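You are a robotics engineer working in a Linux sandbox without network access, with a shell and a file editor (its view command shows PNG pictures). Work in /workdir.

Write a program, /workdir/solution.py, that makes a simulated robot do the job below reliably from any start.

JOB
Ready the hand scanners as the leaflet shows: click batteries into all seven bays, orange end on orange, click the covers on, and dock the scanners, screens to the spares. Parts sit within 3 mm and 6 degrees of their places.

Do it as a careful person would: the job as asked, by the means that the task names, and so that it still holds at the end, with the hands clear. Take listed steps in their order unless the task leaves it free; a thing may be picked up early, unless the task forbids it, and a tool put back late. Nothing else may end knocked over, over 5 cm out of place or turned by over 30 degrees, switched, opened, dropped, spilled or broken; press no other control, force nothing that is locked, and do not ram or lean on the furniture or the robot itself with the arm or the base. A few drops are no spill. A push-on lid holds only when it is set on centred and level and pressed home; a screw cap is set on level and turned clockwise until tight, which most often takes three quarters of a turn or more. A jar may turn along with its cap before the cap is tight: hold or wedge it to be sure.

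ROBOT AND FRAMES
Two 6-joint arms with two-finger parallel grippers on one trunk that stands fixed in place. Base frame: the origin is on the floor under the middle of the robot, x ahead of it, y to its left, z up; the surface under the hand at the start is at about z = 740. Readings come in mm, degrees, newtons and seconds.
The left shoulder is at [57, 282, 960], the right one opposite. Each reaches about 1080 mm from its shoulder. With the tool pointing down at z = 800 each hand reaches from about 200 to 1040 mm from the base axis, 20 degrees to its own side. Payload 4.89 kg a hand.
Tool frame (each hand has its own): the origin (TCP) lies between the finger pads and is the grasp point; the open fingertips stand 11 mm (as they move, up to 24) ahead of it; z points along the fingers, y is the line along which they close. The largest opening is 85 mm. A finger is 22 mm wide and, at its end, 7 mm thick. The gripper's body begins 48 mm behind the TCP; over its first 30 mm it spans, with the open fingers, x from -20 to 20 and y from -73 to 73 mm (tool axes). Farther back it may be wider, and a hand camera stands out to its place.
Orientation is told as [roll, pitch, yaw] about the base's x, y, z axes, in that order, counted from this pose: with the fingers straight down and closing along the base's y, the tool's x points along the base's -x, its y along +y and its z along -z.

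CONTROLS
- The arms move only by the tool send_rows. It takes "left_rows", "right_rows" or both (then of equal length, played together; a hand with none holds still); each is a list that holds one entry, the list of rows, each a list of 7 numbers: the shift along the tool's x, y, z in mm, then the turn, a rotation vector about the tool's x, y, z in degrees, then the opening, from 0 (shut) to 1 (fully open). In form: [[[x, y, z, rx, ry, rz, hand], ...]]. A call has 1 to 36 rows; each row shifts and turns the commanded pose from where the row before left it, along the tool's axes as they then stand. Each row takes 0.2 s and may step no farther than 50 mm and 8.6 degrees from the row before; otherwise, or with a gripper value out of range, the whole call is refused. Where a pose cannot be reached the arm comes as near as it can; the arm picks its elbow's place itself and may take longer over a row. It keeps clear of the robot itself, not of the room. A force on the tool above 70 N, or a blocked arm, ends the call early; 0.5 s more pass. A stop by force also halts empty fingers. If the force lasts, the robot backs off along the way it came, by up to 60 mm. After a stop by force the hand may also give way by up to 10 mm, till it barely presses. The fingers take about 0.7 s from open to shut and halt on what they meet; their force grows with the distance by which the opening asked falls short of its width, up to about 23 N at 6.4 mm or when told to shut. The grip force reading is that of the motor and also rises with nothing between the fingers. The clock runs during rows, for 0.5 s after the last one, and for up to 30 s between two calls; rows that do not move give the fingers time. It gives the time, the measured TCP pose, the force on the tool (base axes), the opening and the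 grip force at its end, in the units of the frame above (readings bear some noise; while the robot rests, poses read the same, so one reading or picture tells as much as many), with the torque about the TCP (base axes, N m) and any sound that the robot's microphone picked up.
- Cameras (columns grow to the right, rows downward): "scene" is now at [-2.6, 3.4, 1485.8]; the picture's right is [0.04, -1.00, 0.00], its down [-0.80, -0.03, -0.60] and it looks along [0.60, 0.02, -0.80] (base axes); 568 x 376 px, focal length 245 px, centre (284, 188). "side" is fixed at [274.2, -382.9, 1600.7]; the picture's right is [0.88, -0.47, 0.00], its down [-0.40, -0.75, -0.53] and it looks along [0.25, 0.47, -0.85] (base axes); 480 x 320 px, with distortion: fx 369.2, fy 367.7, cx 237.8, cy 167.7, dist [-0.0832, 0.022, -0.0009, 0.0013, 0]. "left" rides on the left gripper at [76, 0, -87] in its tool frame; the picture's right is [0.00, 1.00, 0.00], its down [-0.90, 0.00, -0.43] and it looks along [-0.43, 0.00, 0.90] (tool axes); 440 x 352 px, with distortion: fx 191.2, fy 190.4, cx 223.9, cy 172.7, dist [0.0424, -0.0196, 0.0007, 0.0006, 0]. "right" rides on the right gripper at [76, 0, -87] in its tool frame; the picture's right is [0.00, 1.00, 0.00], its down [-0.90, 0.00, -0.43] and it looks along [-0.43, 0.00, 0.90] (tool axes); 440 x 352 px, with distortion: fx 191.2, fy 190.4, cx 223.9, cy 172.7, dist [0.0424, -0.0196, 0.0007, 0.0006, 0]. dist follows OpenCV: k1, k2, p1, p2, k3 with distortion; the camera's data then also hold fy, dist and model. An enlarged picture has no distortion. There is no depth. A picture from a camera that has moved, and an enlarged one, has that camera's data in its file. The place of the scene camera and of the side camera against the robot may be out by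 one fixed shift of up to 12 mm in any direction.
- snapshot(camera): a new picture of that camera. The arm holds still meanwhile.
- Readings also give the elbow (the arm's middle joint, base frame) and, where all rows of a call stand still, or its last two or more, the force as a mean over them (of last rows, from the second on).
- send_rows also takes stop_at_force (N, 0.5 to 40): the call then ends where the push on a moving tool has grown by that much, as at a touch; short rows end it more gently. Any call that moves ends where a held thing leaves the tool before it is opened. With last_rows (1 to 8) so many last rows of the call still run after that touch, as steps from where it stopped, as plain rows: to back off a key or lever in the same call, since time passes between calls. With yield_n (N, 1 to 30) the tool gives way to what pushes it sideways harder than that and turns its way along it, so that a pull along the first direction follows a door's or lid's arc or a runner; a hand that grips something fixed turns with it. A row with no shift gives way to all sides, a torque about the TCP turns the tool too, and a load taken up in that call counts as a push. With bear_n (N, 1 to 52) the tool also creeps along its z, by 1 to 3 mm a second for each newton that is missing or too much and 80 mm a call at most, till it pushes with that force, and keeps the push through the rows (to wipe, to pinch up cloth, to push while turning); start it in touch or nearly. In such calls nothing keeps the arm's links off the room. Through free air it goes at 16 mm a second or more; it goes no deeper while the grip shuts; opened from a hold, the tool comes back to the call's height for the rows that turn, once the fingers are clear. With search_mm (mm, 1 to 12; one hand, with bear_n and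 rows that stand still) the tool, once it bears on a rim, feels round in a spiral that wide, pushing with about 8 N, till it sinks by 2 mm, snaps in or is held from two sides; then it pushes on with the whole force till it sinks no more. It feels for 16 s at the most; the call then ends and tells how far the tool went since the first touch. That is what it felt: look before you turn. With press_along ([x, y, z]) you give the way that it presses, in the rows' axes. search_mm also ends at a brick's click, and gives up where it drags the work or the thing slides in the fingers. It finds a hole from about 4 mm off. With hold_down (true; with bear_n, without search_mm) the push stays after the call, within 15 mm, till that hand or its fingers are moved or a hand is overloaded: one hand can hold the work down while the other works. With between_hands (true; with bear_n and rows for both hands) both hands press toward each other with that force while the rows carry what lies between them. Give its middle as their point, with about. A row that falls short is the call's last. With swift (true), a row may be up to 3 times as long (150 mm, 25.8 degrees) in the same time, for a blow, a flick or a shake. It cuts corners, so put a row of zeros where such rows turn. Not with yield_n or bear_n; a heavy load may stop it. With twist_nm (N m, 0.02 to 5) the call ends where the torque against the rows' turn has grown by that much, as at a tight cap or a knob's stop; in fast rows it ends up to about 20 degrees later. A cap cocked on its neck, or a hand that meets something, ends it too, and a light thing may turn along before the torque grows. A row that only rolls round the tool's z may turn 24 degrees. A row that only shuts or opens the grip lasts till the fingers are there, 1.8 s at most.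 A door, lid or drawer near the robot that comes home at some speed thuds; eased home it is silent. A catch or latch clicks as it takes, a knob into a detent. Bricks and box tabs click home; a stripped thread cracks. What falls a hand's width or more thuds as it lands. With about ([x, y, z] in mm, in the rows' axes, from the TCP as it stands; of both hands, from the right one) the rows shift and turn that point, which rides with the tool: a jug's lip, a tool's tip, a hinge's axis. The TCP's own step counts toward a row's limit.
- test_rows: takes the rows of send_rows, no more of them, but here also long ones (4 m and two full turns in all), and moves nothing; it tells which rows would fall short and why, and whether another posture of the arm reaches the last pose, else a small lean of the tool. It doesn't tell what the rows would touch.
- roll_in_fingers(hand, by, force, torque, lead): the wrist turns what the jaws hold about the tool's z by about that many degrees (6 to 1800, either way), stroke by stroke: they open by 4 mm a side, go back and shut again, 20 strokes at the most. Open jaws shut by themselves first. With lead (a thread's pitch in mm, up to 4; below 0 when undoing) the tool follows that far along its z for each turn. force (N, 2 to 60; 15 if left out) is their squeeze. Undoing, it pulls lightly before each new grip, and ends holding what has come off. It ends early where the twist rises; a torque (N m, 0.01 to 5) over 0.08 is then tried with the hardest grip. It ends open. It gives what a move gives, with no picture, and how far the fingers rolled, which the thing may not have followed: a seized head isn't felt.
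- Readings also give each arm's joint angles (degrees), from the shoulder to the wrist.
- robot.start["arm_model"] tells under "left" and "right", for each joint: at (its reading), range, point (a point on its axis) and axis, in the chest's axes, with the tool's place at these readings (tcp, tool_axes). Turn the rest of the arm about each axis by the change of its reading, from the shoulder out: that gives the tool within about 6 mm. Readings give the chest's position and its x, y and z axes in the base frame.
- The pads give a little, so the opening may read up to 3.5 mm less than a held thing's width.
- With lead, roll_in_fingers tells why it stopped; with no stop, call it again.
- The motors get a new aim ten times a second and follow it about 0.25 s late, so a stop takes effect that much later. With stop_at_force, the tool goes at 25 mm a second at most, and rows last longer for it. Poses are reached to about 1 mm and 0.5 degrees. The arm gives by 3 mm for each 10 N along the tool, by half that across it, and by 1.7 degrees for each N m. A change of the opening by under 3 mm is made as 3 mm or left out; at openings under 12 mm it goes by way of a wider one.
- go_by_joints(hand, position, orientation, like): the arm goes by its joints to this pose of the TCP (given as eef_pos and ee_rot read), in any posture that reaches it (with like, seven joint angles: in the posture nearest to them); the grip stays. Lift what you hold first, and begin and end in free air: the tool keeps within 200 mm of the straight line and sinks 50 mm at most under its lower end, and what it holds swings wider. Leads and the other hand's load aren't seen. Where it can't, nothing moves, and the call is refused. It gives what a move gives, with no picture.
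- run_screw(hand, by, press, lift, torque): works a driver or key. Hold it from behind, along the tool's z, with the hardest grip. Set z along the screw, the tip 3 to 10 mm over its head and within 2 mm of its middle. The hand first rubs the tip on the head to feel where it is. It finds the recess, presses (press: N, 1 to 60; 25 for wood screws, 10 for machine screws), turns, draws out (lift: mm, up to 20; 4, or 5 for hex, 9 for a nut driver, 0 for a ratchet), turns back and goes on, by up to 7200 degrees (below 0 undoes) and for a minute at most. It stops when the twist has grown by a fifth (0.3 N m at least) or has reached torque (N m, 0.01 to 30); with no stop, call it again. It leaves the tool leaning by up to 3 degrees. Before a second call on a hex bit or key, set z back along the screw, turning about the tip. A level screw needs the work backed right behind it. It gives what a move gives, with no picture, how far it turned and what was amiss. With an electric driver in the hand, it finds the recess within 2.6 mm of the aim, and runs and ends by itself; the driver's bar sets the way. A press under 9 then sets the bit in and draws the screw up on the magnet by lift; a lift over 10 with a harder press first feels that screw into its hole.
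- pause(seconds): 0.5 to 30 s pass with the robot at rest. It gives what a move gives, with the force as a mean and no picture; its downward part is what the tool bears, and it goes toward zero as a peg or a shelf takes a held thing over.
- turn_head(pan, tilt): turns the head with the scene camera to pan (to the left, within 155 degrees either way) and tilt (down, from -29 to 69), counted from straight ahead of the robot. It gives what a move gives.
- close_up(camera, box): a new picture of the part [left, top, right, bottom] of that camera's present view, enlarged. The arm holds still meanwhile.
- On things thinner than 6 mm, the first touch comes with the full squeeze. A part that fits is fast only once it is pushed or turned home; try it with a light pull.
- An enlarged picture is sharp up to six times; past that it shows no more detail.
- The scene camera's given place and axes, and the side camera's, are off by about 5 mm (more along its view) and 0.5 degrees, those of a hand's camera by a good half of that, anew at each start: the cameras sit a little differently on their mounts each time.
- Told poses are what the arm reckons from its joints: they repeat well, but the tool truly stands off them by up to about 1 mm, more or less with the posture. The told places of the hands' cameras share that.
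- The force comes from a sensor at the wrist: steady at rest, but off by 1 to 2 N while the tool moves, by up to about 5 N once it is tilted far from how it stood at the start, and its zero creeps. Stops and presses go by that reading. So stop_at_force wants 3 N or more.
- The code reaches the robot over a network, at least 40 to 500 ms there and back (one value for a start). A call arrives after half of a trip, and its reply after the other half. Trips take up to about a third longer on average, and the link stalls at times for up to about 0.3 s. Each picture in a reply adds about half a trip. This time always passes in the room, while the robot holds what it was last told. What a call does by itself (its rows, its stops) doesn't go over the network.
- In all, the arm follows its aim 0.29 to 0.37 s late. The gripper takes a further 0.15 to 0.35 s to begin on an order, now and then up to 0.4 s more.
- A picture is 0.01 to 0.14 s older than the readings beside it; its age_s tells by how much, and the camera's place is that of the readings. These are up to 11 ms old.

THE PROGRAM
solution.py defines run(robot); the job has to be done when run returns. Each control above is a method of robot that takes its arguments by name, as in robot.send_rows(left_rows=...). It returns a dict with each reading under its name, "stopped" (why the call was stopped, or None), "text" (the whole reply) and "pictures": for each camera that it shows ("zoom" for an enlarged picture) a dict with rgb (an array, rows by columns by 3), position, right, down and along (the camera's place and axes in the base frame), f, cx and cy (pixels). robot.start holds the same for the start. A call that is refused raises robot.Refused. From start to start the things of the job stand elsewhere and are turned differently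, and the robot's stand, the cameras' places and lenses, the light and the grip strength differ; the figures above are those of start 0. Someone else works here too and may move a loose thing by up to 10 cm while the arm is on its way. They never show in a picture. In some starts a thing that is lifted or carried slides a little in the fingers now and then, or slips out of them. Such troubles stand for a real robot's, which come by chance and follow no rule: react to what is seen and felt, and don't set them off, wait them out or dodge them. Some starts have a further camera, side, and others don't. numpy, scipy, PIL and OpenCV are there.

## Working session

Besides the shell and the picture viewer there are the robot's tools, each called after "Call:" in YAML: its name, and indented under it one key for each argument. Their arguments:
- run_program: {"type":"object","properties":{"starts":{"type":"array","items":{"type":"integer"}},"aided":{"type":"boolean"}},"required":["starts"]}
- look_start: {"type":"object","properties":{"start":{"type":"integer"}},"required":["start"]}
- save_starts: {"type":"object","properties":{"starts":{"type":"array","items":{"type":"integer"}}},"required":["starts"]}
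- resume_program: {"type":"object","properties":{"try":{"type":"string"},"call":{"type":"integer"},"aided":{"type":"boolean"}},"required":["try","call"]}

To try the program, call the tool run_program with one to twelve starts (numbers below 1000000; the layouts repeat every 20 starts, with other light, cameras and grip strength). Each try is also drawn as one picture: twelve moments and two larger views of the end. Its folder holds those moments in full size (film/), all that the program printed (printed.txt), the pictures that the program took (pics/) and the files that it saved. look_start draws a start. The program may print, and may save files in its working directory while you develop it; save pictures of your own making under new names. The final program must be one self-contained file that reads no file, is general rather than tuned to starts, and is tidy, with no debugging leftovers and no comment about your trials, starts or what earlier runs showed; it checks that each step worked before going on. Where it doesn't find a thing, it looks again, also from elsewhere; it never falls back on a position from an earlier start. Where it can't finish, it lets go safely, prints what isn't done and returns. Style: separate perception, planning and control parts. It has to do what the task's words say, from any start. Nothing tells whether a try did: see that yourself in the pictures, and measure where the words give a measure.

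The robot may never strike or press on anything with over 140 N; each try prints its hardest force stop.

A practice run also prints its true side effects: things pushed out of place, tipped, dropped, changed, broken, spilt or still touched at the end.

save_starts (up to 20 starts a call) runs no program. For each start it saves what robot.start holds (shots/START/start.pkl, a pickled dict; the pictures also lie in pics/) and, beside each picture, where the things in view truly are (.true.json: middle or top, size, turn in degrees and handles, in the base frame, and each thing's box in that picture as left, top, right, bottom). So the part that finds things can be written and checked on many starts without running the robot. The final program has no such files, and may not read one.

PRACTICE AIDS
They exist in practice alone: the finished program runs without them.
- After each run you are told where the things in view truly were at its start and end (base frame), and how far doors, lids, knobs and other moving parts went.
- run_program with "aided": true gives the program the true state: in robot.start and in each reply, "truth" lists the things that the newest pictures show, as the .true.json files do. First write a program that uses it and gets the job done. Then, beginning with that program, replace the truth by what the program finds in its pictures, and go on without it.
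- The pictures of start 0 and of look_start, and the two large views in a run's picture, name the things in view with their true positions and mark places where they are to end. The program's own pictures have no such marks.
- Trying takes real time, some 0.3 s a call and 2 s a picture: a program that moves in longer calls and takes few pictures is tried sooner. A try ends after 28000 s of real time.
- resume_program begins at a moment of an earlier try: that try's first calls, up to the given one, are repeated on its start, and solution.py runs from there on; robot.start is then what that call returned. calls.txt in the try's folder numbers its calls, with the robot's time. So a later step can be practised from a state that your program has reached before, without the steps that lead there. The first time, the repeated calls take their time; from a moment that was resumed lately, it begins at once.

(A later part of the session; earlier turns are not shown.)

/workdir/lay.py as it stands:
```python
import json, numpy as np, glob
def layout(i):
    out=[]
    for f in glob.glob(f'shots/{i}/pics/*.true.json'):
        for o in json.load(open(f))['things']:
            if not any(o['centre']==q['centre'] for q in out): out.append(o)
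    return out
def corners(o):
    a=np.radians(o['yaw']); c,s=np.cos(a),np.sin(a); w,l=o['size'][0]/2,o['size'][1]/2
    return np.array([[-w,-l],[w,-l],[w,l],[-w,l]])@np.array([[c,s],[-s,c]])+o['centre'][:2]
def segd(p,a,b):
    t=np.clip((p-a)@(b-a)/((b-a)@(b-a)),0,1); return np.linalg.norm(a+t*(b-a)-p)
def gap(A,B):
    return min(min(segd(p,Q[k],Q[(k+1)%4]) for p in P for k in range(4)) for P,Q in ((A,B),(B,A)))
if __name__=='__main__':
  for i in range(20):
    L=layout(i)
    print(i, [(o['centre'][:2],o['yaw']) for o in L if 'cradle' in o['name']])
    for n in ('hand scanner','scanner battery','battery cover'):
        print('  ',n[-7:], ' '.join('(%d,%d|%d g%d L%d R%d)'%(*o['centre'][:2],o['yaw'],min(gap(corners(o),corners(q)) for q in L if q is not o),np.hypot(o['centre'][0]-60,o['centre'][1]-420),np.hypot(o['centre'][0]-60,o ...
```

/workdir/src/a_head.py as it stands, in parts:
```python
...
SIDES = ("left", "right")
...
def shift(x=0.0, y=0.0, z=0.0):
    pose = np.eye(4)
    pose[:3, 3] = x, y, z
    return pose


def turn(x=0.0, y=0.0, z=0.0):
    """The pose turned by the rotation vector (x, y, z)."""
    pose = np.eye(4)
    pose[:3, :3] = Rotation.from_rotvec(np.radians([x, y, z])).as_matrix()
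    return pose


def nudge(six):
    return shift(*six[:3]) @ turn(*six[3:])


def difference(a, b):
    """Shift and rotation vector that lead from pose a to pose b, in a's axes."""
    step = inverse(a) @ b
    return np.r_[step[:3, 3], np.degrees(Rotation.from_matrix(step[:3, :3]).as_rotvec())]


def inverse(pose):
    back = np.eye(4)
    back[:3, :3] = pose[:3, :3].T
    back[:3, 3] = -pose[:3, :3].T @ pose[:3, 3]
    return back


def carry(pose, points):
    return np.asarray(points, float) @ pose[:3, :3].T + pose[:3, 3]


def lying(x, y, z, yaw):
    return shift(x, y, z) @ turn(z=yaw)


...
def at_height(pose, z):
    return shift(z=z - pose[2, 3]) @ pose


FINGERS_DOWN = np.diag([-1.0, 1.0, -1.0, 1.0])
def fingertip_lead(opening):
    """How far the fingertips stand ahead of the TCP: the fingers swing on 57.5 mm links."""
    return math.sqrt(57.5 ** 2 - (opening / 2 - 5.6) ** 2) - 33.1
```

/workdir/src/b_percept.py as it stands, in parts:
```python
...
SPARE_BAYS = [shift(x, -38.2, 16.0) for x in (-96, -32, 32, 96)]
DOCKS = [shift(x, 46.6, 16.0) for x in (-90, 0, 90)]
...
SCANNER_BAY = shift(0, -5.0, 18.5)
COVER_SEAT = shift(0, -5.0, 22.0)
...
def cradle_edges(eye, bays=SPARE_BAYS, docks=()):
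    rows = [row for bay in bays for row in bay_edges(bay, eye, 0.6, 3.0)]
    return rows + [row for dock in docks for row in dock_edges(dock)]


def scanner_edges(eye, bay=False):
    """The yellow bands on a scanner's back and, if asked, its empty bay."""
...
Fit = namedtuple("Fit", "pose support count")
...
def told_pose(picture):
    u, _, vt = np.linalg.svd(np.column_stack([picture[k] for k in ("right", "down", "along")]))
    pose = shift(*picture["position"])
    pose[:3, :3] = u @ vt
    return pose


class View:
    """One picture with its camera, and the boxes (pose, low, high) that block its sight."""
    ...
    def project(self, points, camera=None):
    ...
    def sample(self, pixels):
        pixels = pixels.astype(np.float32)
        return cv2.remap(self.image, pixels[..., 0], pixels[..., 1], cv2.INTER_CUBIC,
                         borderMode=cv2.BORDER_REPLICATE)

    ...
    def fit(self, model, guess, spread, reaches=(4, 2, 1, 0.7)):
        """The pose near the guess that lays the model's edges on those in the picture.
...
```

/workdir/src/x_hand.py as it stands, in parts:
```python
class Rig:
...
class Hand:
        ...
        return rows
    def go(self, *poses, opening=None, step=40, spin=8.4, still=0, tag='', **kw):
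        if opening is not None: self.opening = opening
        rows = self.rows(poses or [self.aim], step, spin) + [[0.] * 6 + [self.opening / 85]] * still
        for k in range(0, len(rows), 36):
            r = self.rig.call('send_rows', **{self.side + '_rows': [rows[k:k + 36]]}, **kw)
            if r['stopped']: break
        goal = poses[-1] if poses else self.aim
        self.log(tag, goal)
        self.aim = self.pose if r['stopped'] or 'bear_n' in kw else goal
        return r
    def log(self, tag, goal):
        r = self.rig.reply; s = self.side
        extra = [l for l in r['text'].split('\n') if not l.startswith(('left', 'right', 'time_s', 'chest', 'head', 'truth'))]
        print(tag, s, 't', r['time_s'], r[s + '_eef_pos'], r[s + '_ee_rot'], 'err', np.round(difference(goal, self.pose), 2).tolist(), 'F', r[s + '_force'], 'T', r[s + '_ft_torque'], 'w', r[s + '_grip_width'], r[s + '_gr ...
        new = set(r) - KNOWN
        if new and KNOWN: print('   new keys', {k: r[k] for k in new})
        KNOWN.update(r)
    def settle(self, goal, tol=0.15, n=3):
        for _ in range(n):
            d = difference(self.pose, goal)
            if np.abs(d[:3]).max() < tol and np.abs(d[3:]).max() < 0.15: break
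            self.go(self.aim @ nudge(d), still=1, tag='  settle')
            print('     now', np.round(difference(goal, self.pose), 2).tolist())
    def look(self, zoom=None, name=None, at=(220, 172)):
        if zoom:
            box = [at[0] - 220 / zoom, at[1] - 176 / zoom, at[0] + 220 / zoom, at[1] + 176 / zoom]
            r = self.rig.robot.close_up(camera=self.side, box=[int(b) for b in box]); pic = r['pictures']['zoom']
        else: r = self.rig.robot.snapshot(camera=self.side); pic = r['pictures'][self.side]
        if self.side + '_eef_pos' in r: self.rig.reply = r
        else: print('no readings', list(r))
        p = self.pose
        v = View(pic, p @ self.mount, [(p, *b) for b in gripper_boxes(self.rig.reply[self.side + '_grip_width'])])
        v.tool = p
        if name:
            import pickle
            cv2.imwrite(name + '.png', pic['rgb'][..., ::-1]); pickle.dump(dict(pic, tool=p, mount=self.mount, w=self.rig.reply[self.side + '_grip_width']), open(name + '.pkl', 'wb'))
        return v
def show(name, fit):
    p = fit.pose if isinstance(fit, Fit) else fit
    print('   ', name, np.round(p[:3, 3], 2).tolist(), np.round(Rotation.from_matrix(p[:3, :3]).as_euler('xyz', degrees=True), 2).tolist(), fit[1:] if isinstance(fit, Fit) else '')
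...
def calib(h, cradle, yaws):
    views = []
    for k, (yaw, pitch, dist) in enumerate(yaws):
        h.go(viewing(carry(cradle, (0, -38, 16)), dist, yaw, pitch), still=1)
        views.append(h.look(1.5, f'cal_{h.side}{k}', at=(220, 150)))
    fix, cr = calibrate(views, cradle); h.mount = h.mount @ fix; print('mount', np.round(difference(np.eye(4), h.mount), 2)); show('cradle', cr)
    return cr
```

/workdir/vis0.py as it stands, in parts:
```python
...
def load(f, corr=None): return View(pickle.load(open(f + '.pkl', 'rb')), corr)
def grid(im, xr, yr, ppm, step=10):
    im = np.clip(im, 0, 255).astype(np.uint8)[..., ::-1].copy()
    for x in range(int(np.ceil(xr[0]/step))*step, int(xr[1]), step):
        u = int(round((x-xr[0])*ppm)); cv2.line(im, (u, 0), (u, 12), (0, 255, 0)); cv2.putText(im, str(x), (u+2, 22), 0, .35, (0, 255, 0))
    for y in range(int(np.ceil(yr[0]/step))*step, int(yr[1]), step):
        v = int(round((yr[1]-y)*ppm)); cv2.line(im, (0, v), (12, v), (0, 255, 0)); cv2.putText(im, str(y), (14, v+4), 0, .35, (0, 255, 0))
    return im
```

```bash
cd /workdir; cut -c1-200 runs/005_start0/printed.txt
```

```text
 left t 2.0 [499.6, 479.7, 1020.6] [-0.2, -0.1, 0.0] err [0.4, -0.3, -0.6, 0.2, -0.1, 0.0] F [-0.7, -0.4, 0.0] T [0.07, -0.1, -0.01] w 85.2 0.1 []
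 right t 4.4 [600.3, 20.6, 899.9] [-0.2, 0.1, 0.0] err [-0.3, 0.6, 0.1, 0.2, 0.1, -0.0] F [0.1, 0.2, -0.2] T [-0.01, 0.02, 0.0] w 85.2 0.0 []
   new keys {"right joints allow a turn about the tool's z of": [140.0, -200.0]}
still
   [0, 0, 0, 0, 0, 0] 1 err [-0.2, 0.3, -0.1, 0.0, 0.0, 0.0] [28.1, 33.2, 0.0, 83.1, 116.2, 90.0, 28.1]
   [0, 0, 0, 0, 0, 0] 5 err [-0.2, 0.3, -0.1, 0.0, 0.0, 0.0] [28.1, 33.2, 0.0, 83.1, 116.2, 90.0, 28.1]
   [0, 0, 0, 0, 0, 0] 1 err [-0.2, 0.3, -0.1, 0.0, 0.0, 0.0] [28.1, 33.2, 0.0, 83.1, 116.2, 90.0, 28.1]
y steps 0.3
   [0.0, 0.3, 0.0, 0.0, 0.0, 0.0] 1 err [-0.2, 0.0, -0.1, 0.0, 0.0, 0.0] [28.1, 33.2, 0.0, 83.1, 116.2, 90.0, 28.1]
   [0.0, 0.3, 0.0, 0.0, 0.0, 0.0] 1 err [0.1, 0.7, -0.3, 0.0, 0.0, 0.0] [28.2, 33.2, 0.0, 83.0, 116.2, 90.0, 28.2]
   [0.0, 0.3, 0.0, 0.0, 0.0, 0.0] 1 err [0.0, 0.2, -0.4, 0.0, 0.0, 0.0] [28.2, 33.2, 0.0, 83.0, 116.2, 90.0, 28.2]
   [0.0, 0.3, 0.0, 0.0, 0.0, 0.0] 1 err [0.1, -0.1, -0.4, 0.0, 0.0, 0.0] [28.2, 33.2, 0.0, 83.0, 116.2, 90.0, 28.2]
   [0.0, 0.3, 0.0, 0.0, 0.0, 0.0] 1 err [0.0, 0.4, -0.1, 0.0, 0.0, 0.0] [28.2, 33.3, 0.0, 82.9, 116.1, 90.0, 28.3]
   [0.0, 0.3, 0.0, 0.0, 0.0, 0.0] 1 err [0.0, 0.1, -0.1, 0.0, 0.0, 0.0] [28.2, 33.3, 0.0, 82.9, 116.1, 90.0, 28.3]
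x steps 0.3
   [0.3, 0.0, 0.0, 0.0, 0.0, 0.0] 1 err [-0.3, 0.1, -0.1, 0.0, 0.0, 0.0] [28.2, 33.3, 0.0, 82.9, 116.1, 90.0, 28.3]
   [0.3, 0.0, 0.0, 0.0, 0.0, 0.0] 1 err [-0.6, 0.1, -0.1, 0.0, 0.0, 0.0] [28.2, 33.3, 0.0, 82.9, 116.1, 90.0, 28.3]
   [0.3, 0.0, 0.0, 0.0, 0.0, 0.0] 1 err [-0.1, 0.1, -0.2, 0.0, 0.0, 0.0] [28.3, 33.2, 0.0, 83.0, 116.2, 90.0, 28.3]
   [0.3, 0.0, 0.0, 0.0, 0.0, 0.0] 1 err [-0.4, -0.0, -0.1, 0.0, 0.0, 0.0] [28.3, 33.2, 0.0, 83.0, 116.2, 90.0, 28.3]
   [0.3, 0.0, 0.0, 0.0, 0.0, 0.0] 1 err [-0.7, -0.0, -0.1, 0.0, 0.0, 0.0] [28.3, 33.2, 0.0, 83.0, 116.2, 90.0, 28.3]
   [0.3, 0.0, 0.0, 0.0, 0.0, 0.0] 1 err [0.3, 0.2, -0.1, 0.0, 0.0, 0.0] [28.3, 33.1, 0.0, 83.2, 116.2, 90.0, 28.3]
down 3 with y steps
   [0.0, 0.3, 3.0, 0.0, 0.0, 0.0] 1 err [0.3, -0.1, -0.2, 0.0, 0.1, 0.0] [28.3, 33.3, 0.0, 83.4, 116.6, 90.0, 28.3]
   [0.0, 0.3, 3.0, 0.0, 0.0, 0.0] 1 err [0.1, 0.5, -0.1, 0.1, 0.1, -0.0] [28.4, 33.5, 0.0, 83.4, 116.9, 90.0, 28.4]
   [0.0, 0.3, 3.0, 0.0, 0.0, 0.0] 1 err [0.3, 0.5, -0.2, 0.0, 0.1, 0.0] [28.4, 33.7, 0.0, 83.6, 117.3, 90.0, 28.4]
   [0.0, -0.3, 3.0, 0.0, 0.0, 0.0] 1 err [0.2, 0.5, -0.3, 0.0, 0.0, 0.0] [28.4, 33.9, 0.0, 83.8, 117.7, 90.0, 28.4]
   [0.0, -0.3, 3.0, 0.0, 0.0, 0.0] 1 err [0.2, 0.8, -0.1, 0.0, 0.1, 0.0] [28.4, 34.1, 0.0, 84.0, 118.0, 90.0, 28.4]
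   [0.0, -0.3, 3.0, 0.0, 0.0, 0.0] 1 err [0.1, 0.2, 0.0, 0.0, 0.1, 0.0] [28.3, 34.2, 0.0, 84.3, 118.4, 90.0, 28.3]
down 10 in 4 rows
   [0.0, 0.4, 10.0, 0.0, 0.0, 0.0] 4 err [-0.1, 1.0, -0.6, 0.0, 0.0, 0.0] [28.4, 35.0, 0.0, 84.6, 119.6, 90.0, 28.4]
   [0.0, 0.4, 10.0, 0.0, 0.0, 0.0] 4 err [0.1, 0.3, 0.2, 0.0, 0.1, 0.0] [28.4, 35.7, 0.0, 85.2, 120.8, 90.0, 28.4]
   [0.0, -0.4, 10.0, 0.0, 0.0, 0.0] 4 err [-0.2, 0.8, 0.1, 0.0, 0.1, 0.0] [28.4, 36.4, 0.0, 85.7, 122.0, 90.0, 28.4]
   [0.0, -0.4, 10.0, 0.0, 0.0, 0.0] 4 err [-0.3, 0.6, -0.3, 0.0, 0.0, 0.0] [28.3, 37.1, 0.0, 86.2, 123.2, 90.0, 28.3]
loops
   [0.0, 0.3, 0.0, 0.0, 0.0, 0.0] 2 err [-0.2, 0.2, -0.6, 0.0, 0.0, 0.0] [28.3, 37.0, 0.0, 86.2, 123.2, 90.0, 28.3]
   [0.0, 0.3, 0.0, 0.0, 0.0, 0.0] 2 err [0.1, 0.6, 0.0, 0.0, 0.0, 0.0] [28.4, 37.1, 0.0, 86.1, 123.2, 90.0, 28.4]
   [0.0, 0.3, 0.0, 0.0, 0.0, 0.0] 2 err [0.2, 0.3, -0.4, 0.0, 0.0, 0.0] [28.4, 37.1, 0.0, 86.1, 123.2, 90.0, 28.4]
   [0.0, 0.3, 0.0, 0.0, 0.0, 0.0] 2 err [0.1, -0.0, -0.4, 0.0, 0.0, 0.0] [28.4, 37.1, 0.0, 86.1, 123.1, 90.0, 28.4]
   [0.0, 0.3, 0.0, 0.0, 0.0, 0.0] 2 err [0.2, 0.9, 0.1, 0.0, 0.0, 0.0] [28.5, 37.2, 0.0, 86.0, 123.1, 90.0, 28.5]
   [0.0, 0.3, 0.0, 0.0, 0.0, 0.0] 2 err [0.2, 0.5, -0.2, 0.0, 0.0, 0.0] [28.5, 37.1, 0.0, 86.0, 123.1, 90.0, 28.5]
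diagonal loops
   [0.0, 0.3, 0.0, 0.0, 0.0, 0.0] 4 err [0.0, 0.7, -0.2, 0.0, 0.0, 0.1] [28.5, 37.2, 0.0, 86.0, 123.1, 90.0, 28.6]
   [0.0, 0.3, 0.0, 0.0, 0.0, 0.0] 4 err [0.1, 0.4, -0.1, 0.0, 0.0, 0.1] [28.5, 37.2, 0.0, 85.9, 123.1, 90.0, 28.6]
   [0.0, 0.3, 0.0, 0.0, 0.0, 0.0] 4 err [-0.2, 0.1, -0.1, -0.0, 0.1, 0.2] [28.5, 37.2, 0.0, 85.9, 123.1, 90.0, 28.6]
   [0.0, 0.3, 0.0, 0.0, 0.0, 0.0] 4 err [0.1, -0.2, -0.1, 0.0, 0.0, 0.1] [28.5, 37.2, 0.0, 86.0, 123.1, 89.9, 28.6]
   [0.0, 0.3, 0.0, 0.0, 0.0, 0.0] 4 err [-0.5, -0.0, -0.4, -0.1, 0.1, 0.0] [28.5, 37.3, 0.0, 85.8, 123.0, 89.9, 28.5]
   [0.0, 0.3, 0.0, 0.0, 0.0, 0.0] 4 err [0.1, 0.6, -0.5, -0.1, 0.1, 0.1] [28.5, 37.3, 0.0, 85.8, 123.0, 89.9, 28.6]
yaw steps
   [0.0, 0.0, 0.0, 0.0, 0.0, 0.2] 1 err [0.1, 0.6, -0.5, -0.1, 0.1, -0.1] [28.5, 37.3, 0.0, 85.8, 123.0, 89.9, 28.6]
   [0.0, 0.0, 0.0, 0.0, 0.0, 0.2] 1 err [0.1, 0.6, -0.5, -0.1, 0.1, 0.2] [28.5, 37.3, 0.0, 85.8, 123.0, 89.9, 29.1]
   [0.0, 0.0, 0.0, 0.0, 0.0, 0.2] 1 err [0.11, 0.6, -0.5, -0.1, 0.1, 0.0] [28.5, 37.3, 0.0, 85.8, 123.0, 89.9, 29.1]
   [0.0, 0.0, 0.0, 0.0, 0.0, 0.2] 1 err [0.11, 0.6, -0.5, -0.1, 0.1, -0.2] [28.5, 37.3, 0.0, 85.8, 123.0, 89.9, 29.1]
   [0.0, 0.0, 0.0, 0.0, 0.0, 0.2] 1 err [0.11, 0.6, -0.5, -0.1, 0.1, 0.1] [28.5, 37.3, 0.0, 85.8, 123.0, 89.9, 29.6]
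   [0.0, 0.0, 0.0, 0.0, 0.0, 0.2] 1 err [0.11, 0.6, -0.5, -0.1, 0.1, -0.1] [28.5, 37.3, 0.0, 85.8, 123.0, 89.9, 29.6]
yaw steps with down
   [0.0, 0.0, 3.0, 0.0, 0.0, -0.2] 1 err [-0.19, 0.6, -0.4, -0.1, 0.1, 0.1] [28.5, 37.5, 0.0, 85.9, 123.4, 89.9, 29.6]
   [0.0, 0.0, -3.0, 0.0, 0.0, -0.2] 1 err [0.01, 0.7, -0.6, -0.1, 0.1, 0.3] [28.5, 37.2, 0.0, 85.8, 123.0, 89.9, 29.6]
   [0.0, 0.0, 3.0, 0.0, 0.0, -0.2] 1 err [0.21, 0.7, -0.5, -0.1, 0.1, 0.0] [28.5, 37.5, 0.0, 85.9, 123.4, 89.9, 29.1]
   [0.0, 0.0, -3.0, 0.0, 0.0, -0.2] 1 err [0.0, 0.6, -0.7, -0.1, 0.1, 0.2] [28.5, 37.2, 0.0, 85.8, 123.0, 89.9, 29.1]
   [0.0, 0.0, 3.0, 0.0, 0.0, -0.2] 1 err [-0.1, 0.7, -0.4, -0.1, 0.1, -0.2] [28.5, 37.5, 0.0, 85.9, 123.4, 89.9, 28.6]
   [0.0, 0.0, -3.0, 0.0, 0.0, -0.2] 1 err [0.2, 0.7, -0.6, -0.1, 0.1, 0.1] [28.5, 37.2, 0.0, 85.8, 123.0, 89.9, 28.6]
slow
   [0, 0, 5, 0, 0, 0] 1 err [0.2, 0.6, -0.1, -0.1, 0.1, 0.1] [28.5, 37.7, 0.0, 86.0, 123.6, 89.9, 28.6]
   [0, 0, 5, 0, 0, 0] 1 err [-0.1, 0.7, -0.1, -0.1, 0.1, 0.1] [28.5, 38.0, 0.0, 86.2, 124.2, 89.9, 28.6]
   [0, 0, 5, 0, 0, 0] 1 err [-0.1, 0.9, 0.0, -0.1, 0.1, 0.1] [28.5, 38.4, 0.0, 86.4, 124.8, 89.9, 28.6]
bear
   [0, 0, 0, 0, 0, 0] 1 err [-0.3, 0.5, 1.0, -0.1, 0.1, 0.1] [28.5, 38.5, 0.0, 86.4, 124.9, 89.9, 28.6]
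['chest position: [0.1, 0.1, 960.0]', 'chest axes: [[1.0, 0.0, 0.0], [0.0, 1.0, 0.0], [0.0, 0.0, 1.0]]', 'head pan, tilt: [2.3, 53.0]']
   [0, 0, -20, 0, 0, 0] 1 err [0.63, 0.23, 0.2, 0.0, 0.0, 0.0] [28.5, 37.0, 0.0, 85.7, 122.7, 89.9, 28.6]
   [0, 0, 0, 0, 0, 0] 1 err [0.53, 0.13, 1.9, 0.0, 0.0, 0.0] [28.5, 37.1, 0.0, 85.7, 122.9, 89.9, 28.6]
['chest position: [0.1, 0.1, 960.0]', 'chest axes: [[1.0, 0.0, 0.0], [0.0, 1.0, 0.0], [0.0, 0.0, 1.0]]', 'head pan, tilt: [2.3, 53.0]']
   [0, 0, -20, 0, 0, 0] 1 err [-0.17, 0.03, 0.2, 0.0, 0.0, 0.0] [28.5, 35.7, 0.0, 84.8, 120.5, 89.9, 28.6]
 right t 86.6 [600.1, -60.6, 1001.0] [-0.1, 0.3, 90.2] err [0.6, -0.1, -1.0, 0.1, 0.3, -0.2] F [0.1, 0.5, -0.5] T [-0.07, 0.01, -0.01] w 50.4 0.0 []
 left t 90.1 [599.7, 190.8, 1020.3] [0.0, 0.0, 0.0] err [0.3, 0.8, -0.3, 0.0, 0.0, 0.0] F [-0.1, -0.1, -0.5] T [0.02, 0.0, 0.0] w 85.2 0.0 []
 left t 94.6 [599.3, 130.5, 1010.3] [-0.4, -64.4, -89.4] err [-0.06, -0.7, -0.58, -0.14, 0.15, -0.26] F [-2.6, -0.9, 0.4] T [0.09, -0.19, 0.3] w 85.2 0.1 []
no readings ['stopped', 'text', '1.51 times; it has an f, cx and cy of its own', 'pictures']
[[ 1.74530444e-03 -9.99996938e-01  1.75446417e-03  6.00100000e+02]
 [-9.99984769e-01 -1.75446417e-03 -5.23290171e-03 -6.02000000e+01]
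 [ 5.23596383e-03 -1.74530444e-03 -9.99984769e-01  1.00090000e+03]
 [ 0.00000000e+00  0.00000000e+00  0.00000000e+00  1.00000000e+00]]
```

```bash
cd /workdir; python3 -c "
import pickle,numpy as np
exec(open('src/a_head.py').read()+open('src/b_percept.py').read())
from vis0 import grid
p=pickle.load(open('runs/005_start0/fingers.pkl','rb')); v=View(p,told_pose(p)@shift(0.3,1.2,-4))
T=np.array([[ 1.74530444e-03,-9.99996938e-01,1.75446417e-03,600.1],[-9.99984769e-01,-1.75446417e-03,-5.23290171e-03,-60.2],[5.23596383e-03,-1.74530444e-03,-9.99984769e-01,1000.9],[0,0,0,1]])
Y,Z=np.meshgrid(np.arange(-90,90,1/6),np.arange(-110,35,1/6))
im=v.sample(v.project(carry(T,np.stack([Y*0-11,Y,Z],-1))))
cv2.imwrite('tmp/a.png',grid(255*(np.clip(im,0,255)/255)**.6,(-90,90),(-35,110),6))
"; grep -l leaflet shots/*/pics/*.true.json | head; grep -oh '{"name": "[a-z ]*leaflet[^}]*}' shots/*/pics/*.true.json | cut -c1-150 | sort -u
```

```text
shots/13/pics/000_left.true.json
shots/13/pics/000_right.true.json
shots/13/pics/000_scene.true.json
shots/13/pics/000_side.true.json
{"name": "scanner leaflet", "centre": [938.0, 125.0, 873.0], "size": [420.0, 193.0, 265.0], "yaw": -85.0, "tilt": 0, "foot_top_z": [740.0, 1005.0], "b
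```

View /workdir/tmp/a.png

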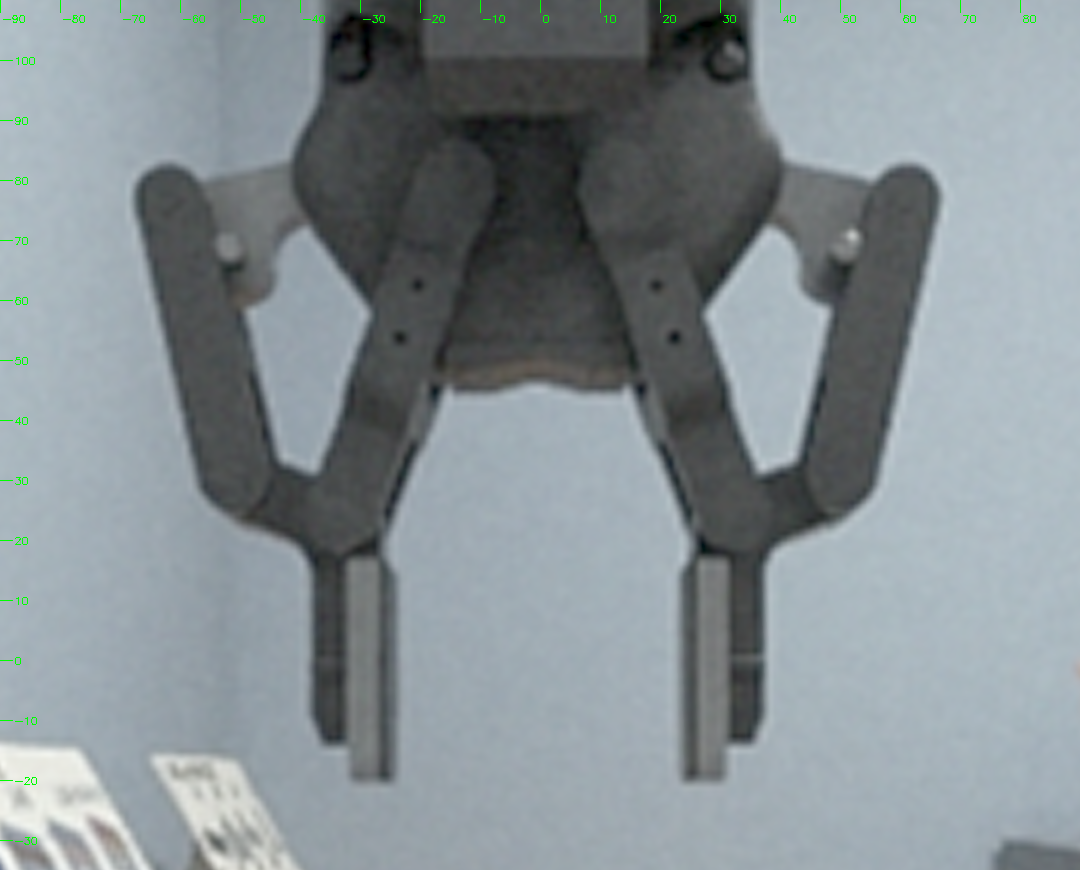

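```bash
cd /workdir/src; cat > k_kin.py <<'EOF'

class Kinematics:
    """One arm's joints: where they put the tool, and whether they can follow a way."""

    def __init__(self, model, chest):
        moving = [k for k, (low, high) in enumerate(model["range"]) if high > low]
        self.moving = moving
        self.rest = np.array(model["at"])[moving]
        self.limits = np.array(model["range"])[moving]
        self.points = carry(chest, model["point"])[moving]
        axes = np.array(model["axis"])[moving] @ chest[:3, :3].T
        self.axes = axes / np.linalg.norm(axes, axis=1, keepdims=True)
        self.cross = np.array([np.cross(np.eye(3), axis) for axis in self.axes])
        tool = shift(*model["tcp"])
        tool[:3, :3] = Rotation.from_matrix(np.transpose(model["tool_axes"])).as_matrix()
        self.tool = chest @ tool

    def forward(self, joints):
        """The tool's pose, and its shift and turn for a degree of each joint."""
        pose, points, axes = np.eye(4), [], []
        for angle, point, axis, cross in zip(np.radians(joints - self.rest), self.points, self.axes, self.cross):
            points.append(pose[:3, :3] @ point + pose[:3, 3])
            axes.append(pose[:3, :3] @ axis)
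            link = np.eye(4)
            link[:3, :3] += math.sin(angle) * cross + (1 - math.cos(angle)) * cross @ cross
            link[:3, 3] = point - link[:3, :3] @ point
            pose = pose @ link
        pose = pose @ self.tool
        shifts = np.radians(np.cross(axes, pose[:3, 3] - np.array(points)))
        return pose, np.hstack([shifts, axes]).T

    def solve(self, joints, goal):
        """The joints near the given ones that reach the goal with room to spare, or None."""
        for _ in range(25):
            pose, slopes = self.forward(joints)
            miss = (difference(pose, goal).reshape(2, 3) @ pose[:3, :3].T).ravel()
            if np.abs(miss).max() < 0.3:
                spare = np.minimum(joints - self.limits[:, 0], self.limits[:, 1] - joints)
                return joints if np.all(spare > (3, 3, 14, 3, 3, 4)) else None
            step = np.linalg.solve(slopes.T @ slopes + 1e-3 * np.eye(len(joints)), slopes.T @ miss)
            joints = joints + step * min(1.0, 25 / np.abs(step).max())
        return None
EOF
cd ..; cat > k1.py <<'EOF'
import pickle
exec(open('src/a_head.py').read()+open('src/b_percept.py').read()+open('src/k_kin.py').read())
from lay import layout
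s=pickle.load(open('shots/0/start.pkl','rb'))
K={h:Kinematics(s['arm_model'][h],shift(*s['chest position'])) for h in SIDES}
def tool(x, y, z, yaw, pitch=0): return lying(x, y, z, yaw) @ turn(y=pitch) @ FINGERS_DOWN
print(np.round(K['right'].solve(K['right'].rest,tool(600.3,20.6,899.9,0)),1))
for i in range(20):
    c=[o for o in layout(i) if 'cradle' in o['name']][0]; cr=lying(*c['centre'][:2],740,c['yaw'])
    out=[]
    for d in DOCKS:
        p=carry(cr@d,(0,0,28+20+137))
        for h in SIDES:
            out.append(h[0]+'/'.join(str(int(q[2])) if (q:=K[h].solve(K[h].rest,tool(*p,c['yaw']+90,-t))) is not None else '--' for t in (0,10,20,30)))
        out.append('|')
    print(i,' '.join(out))
for t in (45,55,65):
  for h,y,yaw in (('left',30,90),('left',30,-90),('right',-30,90),('right',-30,-90)):
    sg=1 if h=='left' else -1
    print(t,h,yaw,K[h].solve(K[h].rest,shift(500,y,870)@turn(x=-sg*t)@turn(z=yaw)@FINGERS_DOWN))
EOF
python3 k1.py
```

```text
[ 28.1  33.2  83.1 116.3  90.   28.1]
0 l85/94/102/109 r23/39/49/57 | l79/88/96/102 r50/60/69/75 | l70/79/87/94 r67/75/83/89 |
1 l64/73/80/87 r43/57/68/76 | l46/57/65/72 r54/66/76/84 | l--/33/45/54 r61/72/82/90 |
2 l69/78/86/92 r40/53/64/72 | l55/65/74/81 r54/66/75/83 | l35/48/58/66 r64/74/83/91 |
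3 l70/79/87/94 r--/37/51/60 | l58/68/76/83 r39/54/64/73 | l40/53/62/70 r52/64/74/82 |
4 l58/69/77/84 r35/50/61/70 | l42/55/64/72 r50/62/72/80 | l--/33/46/55 r59/71/80/88 |
5 l61/70/78/84 r50/62/72/80 | l43/54/63/70 r59/70/80/88 | l--/27/41/50 r65/76/85/93 |
6 l75/84/92/99 r33/47/58/66 | l65/74/82/89 r52/63/72/80 | l50/61/70/77 r64/74/83/90 |
7 l59/69/78/86 r--/37/51/61 | l44/57/66/74 r39/53/64/73 | l17/38/50/59 r51/64/74/82 |
8 l82/91/99/106 r32/45/54/61 | l75/85/93/99 r55/65/72/79 | l66/76/84/91 r71/79/86/92 |
9 l62/72/80/87 r52/63/72/79 | l47/59/68/75 r64/74/83/90 | l21/39/51/60 r73/83/91/98 |
10 l74/83/91/97 r59/68/77/83 | l62/72/80/86 r71/80/88/95 | l46/57/66/73 r81/89/97/104 |
11 l68/77/85/92 r49/61/70/77 | l55/66/74/81 r63/73/81/88 | l36/49/59/67 r73/82/90/97 |
12 l75/84/92/99 r29/44/55/63 | l66/75/84/91 r51/62/71/78 | l53/63/72/79 r64/74/83/90 |
13 l66/77/86/93 r--/28/42/51 | l59/71/80/88 r42/54/63/70 | l49/61/71/79 r60/70/78/84 |
14 l62/73/82/90 r35/48/58/65 | l53/65/75/82 r56/66/74/81 | l39/53/64/72 r70/79/86/93 |
15 l27/45/58/67 r--/30/45/56 | l--/27/44/55 r32/49/60/69 | l--/--/17/36 r47/60/70/79 |
16 l47/59/69/77 r53/64/73/81 | l26/43/55/64 r65/75/84/91 | l--/--/33/45 r73/83/91/98 |
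17 l65/75/83/89 r61/71/79/86 | l51/61/70/77 r72/81/89/96 | l27/42/53/61 r80/89/97/104 |
18 l79/88/96/102 r37/50/60/68 | l70/79/86/93 r55/66/74/81 | l56/66/74/81 r67/77/85/92 |
19 l65/74/83/90 r63/72/80/87 | l51/62/71/78 r74/83/91/98 | l29/44/55/63 r83/92/99/106 |
45 left 90 [ 10.63604312  22.46746437 124.80809952 157.73760815  45.97510547
 104.87751847]
45 left -90 [ 10.63744829  22.47155974 124.79674368 157.73045595  45.97582861
 -75.12115617]
45 right 90 [ 10.6158889   22.45552073 124.79266064 157.68404436  45.97017121
 -75.16021024]
45 right -90 [ 10.61040822  22.44746368 124.90873276 157.93537827  45.87325641
 104.96471969]
55 left 90 [  7.3480079   26.14183507 127.32534745 163.823615    35.66542273
 102.67532302]
55 left -90 [  7.3488625   26.14508168 127.31534214 163.81545771  35.66618231
 -77.3249392 ]
55 right 90 [  7.3253157   26.09708963 127.32573175 163.73654535  35.65588843
 -77.37962899]
55 right -90 [  7.33442429  26.11212186 127.31627218 163.75749671  35.66183734
 102.64143522]
65 left 90 [  4.71502608  31.22710745 128.85639872 170.09060011  25.41146518
 101.05152861]
65 left -90 [  4.71736599  31.22956832 128.8431683  170.07853142  25.41248764
 -78.94814704]
65 right 90 [  4.69429784  31.20127411 128.83718409 169.98337599  25.40695354
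 -79.01592137]
65 right -90 [  4.69894381  31.18866366 128.84954927 170.00252     25.40716674
 101.00357162]
```

```bash
cd /workdir/src; python3 - <<'EOF'
s=open('x_hand.py').read()
s=s.replace('''            if np.abs(d[:3]).max() < tol and np.abs(d[3:]).max() < 0.15: break
            self.go(self.aim @ nudge(d), still=1, tag='  settle')
            print('     now', np.round(difference(goal, self.pose), 2).tolist())
''','''            if np.abs(d[:2]).max() < 0.3 and abs(d[5]) < 0.35: break
            self.go(self.aim @ nudge(d * (1 if _ == 0 else 0.6)), still=2, tag=None)
        print('     settled', _, np.round(difference(goal, self.pose), 2).tolist())
''').replace("n=3):","n=6):").replace("        self.log(tag, goal)","        if tag is not None: self.log(tag, goal)")
s=s.replace("        else: print('no readings', list(r))\n","").replace("tag='', **kw","tag=None, **kw")
open('x_hand.py','w').write(s)
EOF
cat > e3.py <<'EOF'
LEVEL = (5, 5, .3, .02, .02, 6)
def pick(h, guess, model, width, tip, flip, name, margin=6):
    grasp = lambda p: p @ shift(z=tip + fingertip_lead(width)) @ turn(z=90 + 180 * flip) @ FINGERS_DOWN
    h.go(at_height(h.aim, 860), at_height(grasp(guess), 860), shift(z=60) @ grasp(guess) @ shift(x=-20), opening=width + margin, still=2)
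    f = h.look(2, name + 'a').fit(model, guess, LEVEL); show('pick', f)
    g = grasp(f.pose); h.aim = h.pose
    h.go(shift(z=25) @ g, g, step=15, still=1, tag='down')
    h.go(opening=0, still=1, tag='shut')
    held = inverse(h.pose) @ f.pose; show('held by pick', held)
    h.go(shift(z=45) @ g, step=15, still=2, tag='lift')
    v = h.look(2, name + 'b'); f = v.fit(model, v.tool @ held, (2, 2, 2, 2, 2, 2)); show('held seen', Fit(inverse(v.tool) @ f.pose, *f[1:]))
    return held
def place(h, held, model, host, hostmodel, seat, name, err=(0, 0), search=False):
    goal = host @ seat @ inverse(held)
    h.go(at_height(h.aim, 840), at_height(goal @ shift(x=-38), 840), shift(z=45) @ goal @ shift(x=-38), still=2)
    v = h.look(2, name + 'c')
    f = v.fit(model, v.tool @ held, (2, 2, 2, 2, 2, 2) if model is not cover_edges else (1, 1, .2, .1, .1, .2)); held = inverse(v.tool) @ f.pose; show('held seen', Fit(held, *f[1:]))
    v.blockers.append((f.pose, (-23, -33, 0), (23, 33, 13)) if model is cover_edges else (f.pose, (-19, -29, 0), (19, 29, 14)))
    f = v.fit(hostmodel, host, (5, 5, 3, .05, .05, 3)); show('host', f); host = f.pose
    goal = host @ seat @ shift(*err) @ inverse(held)
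    up = 12 if model is cover_edges else 6
    h.aim = h.pose
    h.go(shift(z=45) @ goal, shift(z=up) @ goal, step=20, still=2); h.settle(shift(z=up) @ goal)
    def rel(): print('       part in seat', np.round(difference(host @ seat, h.pose @ held), 2).tolist())
    h.go(shift(z=-up - 2) @ h.aim, step=2, stop_at_force=4, tag='  touch'); rel()
    if search: h.go(still=10, bear_n=8, search_mm=3, tag='  search'); rel()
    else: h.go(still=6, bear_n=6, tag='  bear'); rel()
    h.go(still=10, bear_n=21, tag='  bear'); rel()
    h.go(still=2, tag='  rest'); rel()
    v = h.look(2, name + 'd'); f = v.fit(model, v.tool @ held, (2, 2, 2, 2, 2, 2)); show('held seen', Fit(inverse(v.tool) @ f.pose, *f[1:])); show('in seat', inverse(host @ seat) @ f.pose)
    h.go(opening=56 if model is cover_edges else 48, still=1, tag='open')
    h.go(shift(z=20) @ h.aim, shift(z=45) @ goal @ shift(x=-30), step=15, still=2)
    v = h.look(2, name + 'e'); f = v.fit(model, host @ seat, (2, 2, 2, 2, 2, 2)); show('in seat', Fit(inverse(host @ seat) @ f.pose, *f[1:]))
    return host
def run(robot):
    rig = Rig(robot); L, R = rig.hands['left'], rig.hands['right']
    L.go(tool(420, 620, 1020, 0))
    cr = calib(R, lying(639, 105, 740, -94), [(0, 0, 230), (70, 20, 200), (-70, 20, 200), (0, 35, 200)])
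    R.go(tool(600, 0, 880, 0))
    held = pick(R, lying(647, -236, 740, -64), battery_edges, 36, 5.5, 0, 'b1')
    place(R, held, battery_edges, cr, cradle_edges, SPARE_BAYS[3], 'b1', (1.1, 0))
    held = pick(R, lying(379, -88, 740, 169), battery_edges, 36, 5.5, 0, 'b3')
    place(R, held, battery_edges, cr, lambda e: cradle_edges(e, SPARE_BAYS[:3]), SPARE_BAYS[2], 'b3', (0, 1.3))
    held = pick(R, lying(561, -159, 740, 38), battery_edges, 36, 5.5, 1, 'b4')
    place(R, held, battery_edges, cr, lambda e: cradle_edges(e, SPARE_BAYS[:2]), SPARE_BAYS[1], 'b4', (2, -1.5), True)
    R.go(tool(600, 0, 880, -90));
    held = pick(R, lying(425, -210, 740, -178), battery_edges, 36, 5.5, 0, 'b2')
    sc = place(R, held, battery_edges, lying(448, 124, 740, -88), lambda e: scanner_edges(e, True), SCANNER_BAY, 'b2')
    held = pick(R, lying(396, 8, 740, 144), cover_edges, 44, 4, 1, 'c1')
    sc = place(R, held, cover_edges, sc, scanner_edges, COVER_SEAT, 'c1')
    R.go(tool(500, -100, 900, -90), tool(450, -350, 950, 0), opening=75)
    cr = calib(L, cr, [(0, 0, 230), (70, 20, 200), (-70, 20, 200), (0, 35, 200)])
    L.go(tool(600, 150, 880, 0))
    held = pick(L, sc, scanner_edges, 56, 4, 0, 's1', 3.5)
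    L.go(shift(z=60) @ L.aim, still=3, tag='weigh')
    H = shift(500, 0, 870) @ turn(x=-55) @ turn(z=-90) @ FINGERS_DOWN
    top = (H @ held)[:3, 1]
    if top[2] < 0: H = shift(500, 0, 870) @ turn(x=-55) @ turn(z=90) @ FINGERS_DOWN
    L.go(H, step=30, spin=6, still=3, tag='offer')
    v = L.look(1.5, 's1c'); f = v.fit(scanner_edges, v.tool @ held, (2, 2, 2, 2, 2, 2)); show('held seen', Fit(inverse(v.tool) @ f.pose, *f[1:]))
    S = f.pose
    # receiver: z against the scanner's y, camera on the screen's side, leaning by 20 degrees
    G = np.eye(4); G[:3, :3] = np.array([[0, 0, -1], [1, 0, 0], [0, -1, 0]]).T
    G = shift(0, 65, 11) @ G @ turn(y=-20)
    print(np.round(G, 2), np.linalg.det(G))
    R.go(tool(480, -250, 950, 90), S @ G @ shift(z=-70), still=2, tag='near')
    R.look(1.5, 's1d')
    R.go(S @ G, step=15, stop_at_force=10, still=1, tag='take')
    R.look(1.5, 's1e')
    R.go(opening=0, still=2, tag='shut'); L.log('', L.aim)
    held = inverse(R.pose) @ S
    R.look(1.5, 's1f')
    L.go(opening=72, still=2, tag='open'); L.go(L.aim @ shift(z=-60), still=2)
    R.look(1.5, 's1g')
    v = L.look(1.5, 's1h'); f = v.fit(scanner_edges, S, (2, 2, 2, 2, 2, 2)); show('scanner moved', Fit(inverse(S) @ f.pose, *f[1:]))
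    L.go(tool(450, 450, 950, 0))
    seat = cr @ DOCKS[1] @ turn(x=90) @ shift(0, 75, -11)
    print(np.round(seat, 2))
    goal = seat @ inverse(held)
    seat = cr @ DOCKS[1] @ turn(z=180) @ turn(x=90) @ shift(0, 75, -11); goal = seat @ inverse(held)
    R.go(shift(*(np.array([520, 30, 950]) - goal[:3, 3])) @ goal, shift(z=50) @ goal, step=30, spin=6, still=3, tag='hover')
    v = R.look(1.5, 's1i', at=(220, 130)); show('dock', v.fit(lambda e: cradle_edges(e, [], DOCKS), cr, (3, 3, 2, .05, .05, 2)))
    R.look(3, 's1j', at=(220, 100))
    R.go(shift(z=-3) @ goal, step=4, stop_at_force=5, tag='touch'); print(np.round(difference(goal, R.pose), 2))
    for n in (8, 15, 22): R.go(still=10, bear_n=n, tag='bear'); print(np.round(difference(seat, R.pose @ held), 2))
    R.look(1.5, 's1k')
    R.go(opening=68, still=1, tag='open'); R.go(shift(z=50) @ R.aim, step=15)
    R.go(shift(x=-150) @ R.aim, still=2); R.look(1.5, 's1l')
EOF
cat a_head.py b_percept.py x_hand.py e3.py > ../solution.py
```

```text
(no output)
```

Call:
run_program:
  starts: [0]

```text
start 0: the program ran to its end; ended at 285 s after 146 calls; force stops 3, the hardest at 74 N; side effects: none; picture: runs/006_start0/film.png
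truly, at the start (base frame, mm): charging cradle middle [639.0, 105.0, 762.0], turned -94.0 degrees; hand scanner middle [455.0, 322.0, 751.0], turned 59.0 degrees; hand scanner middle [439.0, 205.0, 751.0], turned -94.0 degrees; hand scanner middle [447.0, 124.0, 751.0], turned -88.0 degrees; scanner battery middle [647.0, -236.0, 746.0], turned -64.0 degrees; scanner battery middle [379.0, -88.0, 746.0], turned 169.0 degrees; scanner battery middle [561.0, -159.0, 746.0], turned 38.0 degrees; scanner battery middle [688.0, -144.0, 746.0], turned 84.0 degrees; scanner battery middle [485.0, 21.0, 746.0], turned 102.0 degrees; scanner battery middle [469.0, -96.0, 746.0], turned 47.0 degrees; scanner battery middle [425.0, -210.0, 746.0], turned -178.0 degrees; battery cover middle [586.0, 400.0, 746.0], turned -87.0 degrees; battery cover middle [795.0, 296.0, 746.0], turned -41.0 degrees; battery cover middle [396.0, 8.0, 746.0], turned 144.0 degrees; red end stop middle [585.0, 480.0, 771.0], turned 0.0 degrees; bearing block middle [517.0, 460.0, 751.0], turned -90.0 degrees
truly, at the end (base frame, mm): charging cradle middle [639.0, 105.0, 762.0], turned -94.0 degrees; hand scanner middle [455.0, 322.0, 751.0], turned 59.0 degrees; hand scanner middle [439.0, 205.0, 751.0], turned -94.0 degrees; hand scanner middle [448.0, 125.0, 751.0], turned -88.0 degrees; scanner battery middle [595.0, 12.0, 763.0], turned -94.0 degrees; scanner battery middle [599.0, 76.0, 763.0], turned -94.0 degrees; scanner battery middle [573.0, 57.0, 776.0], turned -54.0 degrees; scanner battery middle [688.0, -144.0, 746.0], turned 84.0 degrees; scanner battery middle [485.0, 21.0, 746.0], turned 102.0 degrees; scanner battery middle [469.0, -96.0, 746.0], turned 47.0 degrees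; scanner battery middle [444.0, 125.0, 765.0], turned -88.0 degrees; battery cover middle [586.0, 400.0, 746.0], turned -87.0 degrees; battery cover middle [795.0, 296.0, 746.0], turned -41.0 degrees; battery cover middle [444.0, 125.0, 768.0], turned -88.0 degrees; bearing block middle [461.0, 460.0, 751.0], turned -92.0 degrees; bearing block middle [405.0, 460.0, 751.0], turned -87.0 degrees
[392.8, 25.3, 826.4] [7.8, 6.7, -140.5] err [-39.74, 106.75, 109.69, -56.14, 35.99, -117.09] F [-0.5, 1.1, 0.1] T [-0.17, -0.07, -0.03] w 75.6 0.2 ['stops so far: 3, the hardest at 74 N']
shut right t 261.6 [392.8, 25.3, 826.4] [7.8, 6.7, -140.5] err [-39.74, 106.75, 109.69, -56.14, 35.99, -117.09] F [-0.5, 0.9, 0.0] T [-0.15, -0.06, -0.03] w 0.0 17.1 ['stops so far: 3, the hardest at 74 N']
 left t 261.6 [499.3, -0.5, 870.9] [1.2, -55.4, -91.0] err [-1.02, -0.7, -0.11, -0.38, -0.41, 0.57] F [-1.7, -1.3, -0.1] T [0.08, -0.17, 0.16] w 0.0 13.9 ['stops so far: 3, the hardest at 74 N']
open left t 264.5 [499.0, -1.5, 869.8] [1.7, -55.2, -91.4] err [-0.7, -1.0, 1.34, -0.55, -0.21, 0.8] F [-1.5, -4.5, -2.1] T [0.16, -0.29, 0.37] w 71.5 0.0 ['stops so far: 3, the hardest at 74 N']
    scanner moved [-1.24, -1.8, -0.36] [-1.88, 0.9, -0.34] (0.2222222222222222, 12)
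[[-6.0000e-02  0.0000e+00 -1.0000e+00  6.9781e+02]
 [-1.0000e+00 -0.0000e+00  6.0000e-02  1.0198e+02]
 [ 0.0000e+00  1.0000e+00  0.0000e+00  8.3095e+02]
 [ 0.0000e+00  0.0000e+00  0.0000e+00  1.0000e+00]]
hover right t 272.2 [392.9, 25.9, 826.6] [7.6, 6.6, -140.5] err [-24.09, 333.54, 247.89, 9.89, 48.39, -88.56] F [0.4, 1.4, 0.0] T [-0.2, 0.08, -0.05] w 0.0 17.7 ['stops so far: 3, the hardest at 74 N']
    dock [640.3, 105.15, 739.95] [0.0, 0.0, -93.16] (0.0, 0)
touch right t 274.7 [392.9, 25.9, 826.6] [7.6, 6.6, -140.5] err [-37.97, 360.23, 204.25, 9.89, 48.39, -88.56] F [0.3, 1.3, 0.1] T [-0.19, 0.06, -0.05] w 0.0 17.4 ['stops so far: 3, the hardest at 74 N']
[-37.18 358.72 206.72   9.89  48.39 -88.56]
bear right t 275.9 [392.9, 25.9, 826.6] [7.6, 6.6, -140.5] err [-37.97, 360.23, 204.25, 9.89, 48.39, -88.56] F [0.2, 1.3, 0.1] T [-0.19, 0.04, -0.06] w 0.0 16.8 ['stops so far: 3, the hardest at 74 N']
[-166.09  -21.29 -161.17  -27.34   94.69   23.83]
bear right t 277.1 [392.9, 25.9, 826.6] [7.6, 6.6, -140.5] err [0.0, 0.0, 0.0, 0.0, 0.0, 0.0] F [0.3, 1.5, 0.0] T [-0.21, 0.06, -0.06] w 0.0 17.1 ['stops so far: 3, the hardest at 74 N']
[-166.09  -21.29 -161.17  -27.34   94.69   23.83]
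bear right t 278.3 [392.9, 25.9, 826.6] [7.6, 6.6, -140.5] err [0.0, 0.0, 0.0, 0.0, 0.0, 0.0] F [0.2, 1.3, -0.1] T [-0.19, 0.04, -0.05] w 0.0 18.1 ['stops so far: 3, the hardest at 74 N']
[-166.09  -21.29 -161.17  -27.34   94.69   23.83]
open right t 281.0 [392.9, 25.9, 826.6] [7.6, 6.6, -140.5] err [0.0, 0.0, 0.0, 0.0, 0.0, 0.0] F [0.2, 1.3, -0.1] T [-0.19, 0.04, -0.05] w 68.8 0.2 ['stops so far: 3, the hardest at 74 N']
```

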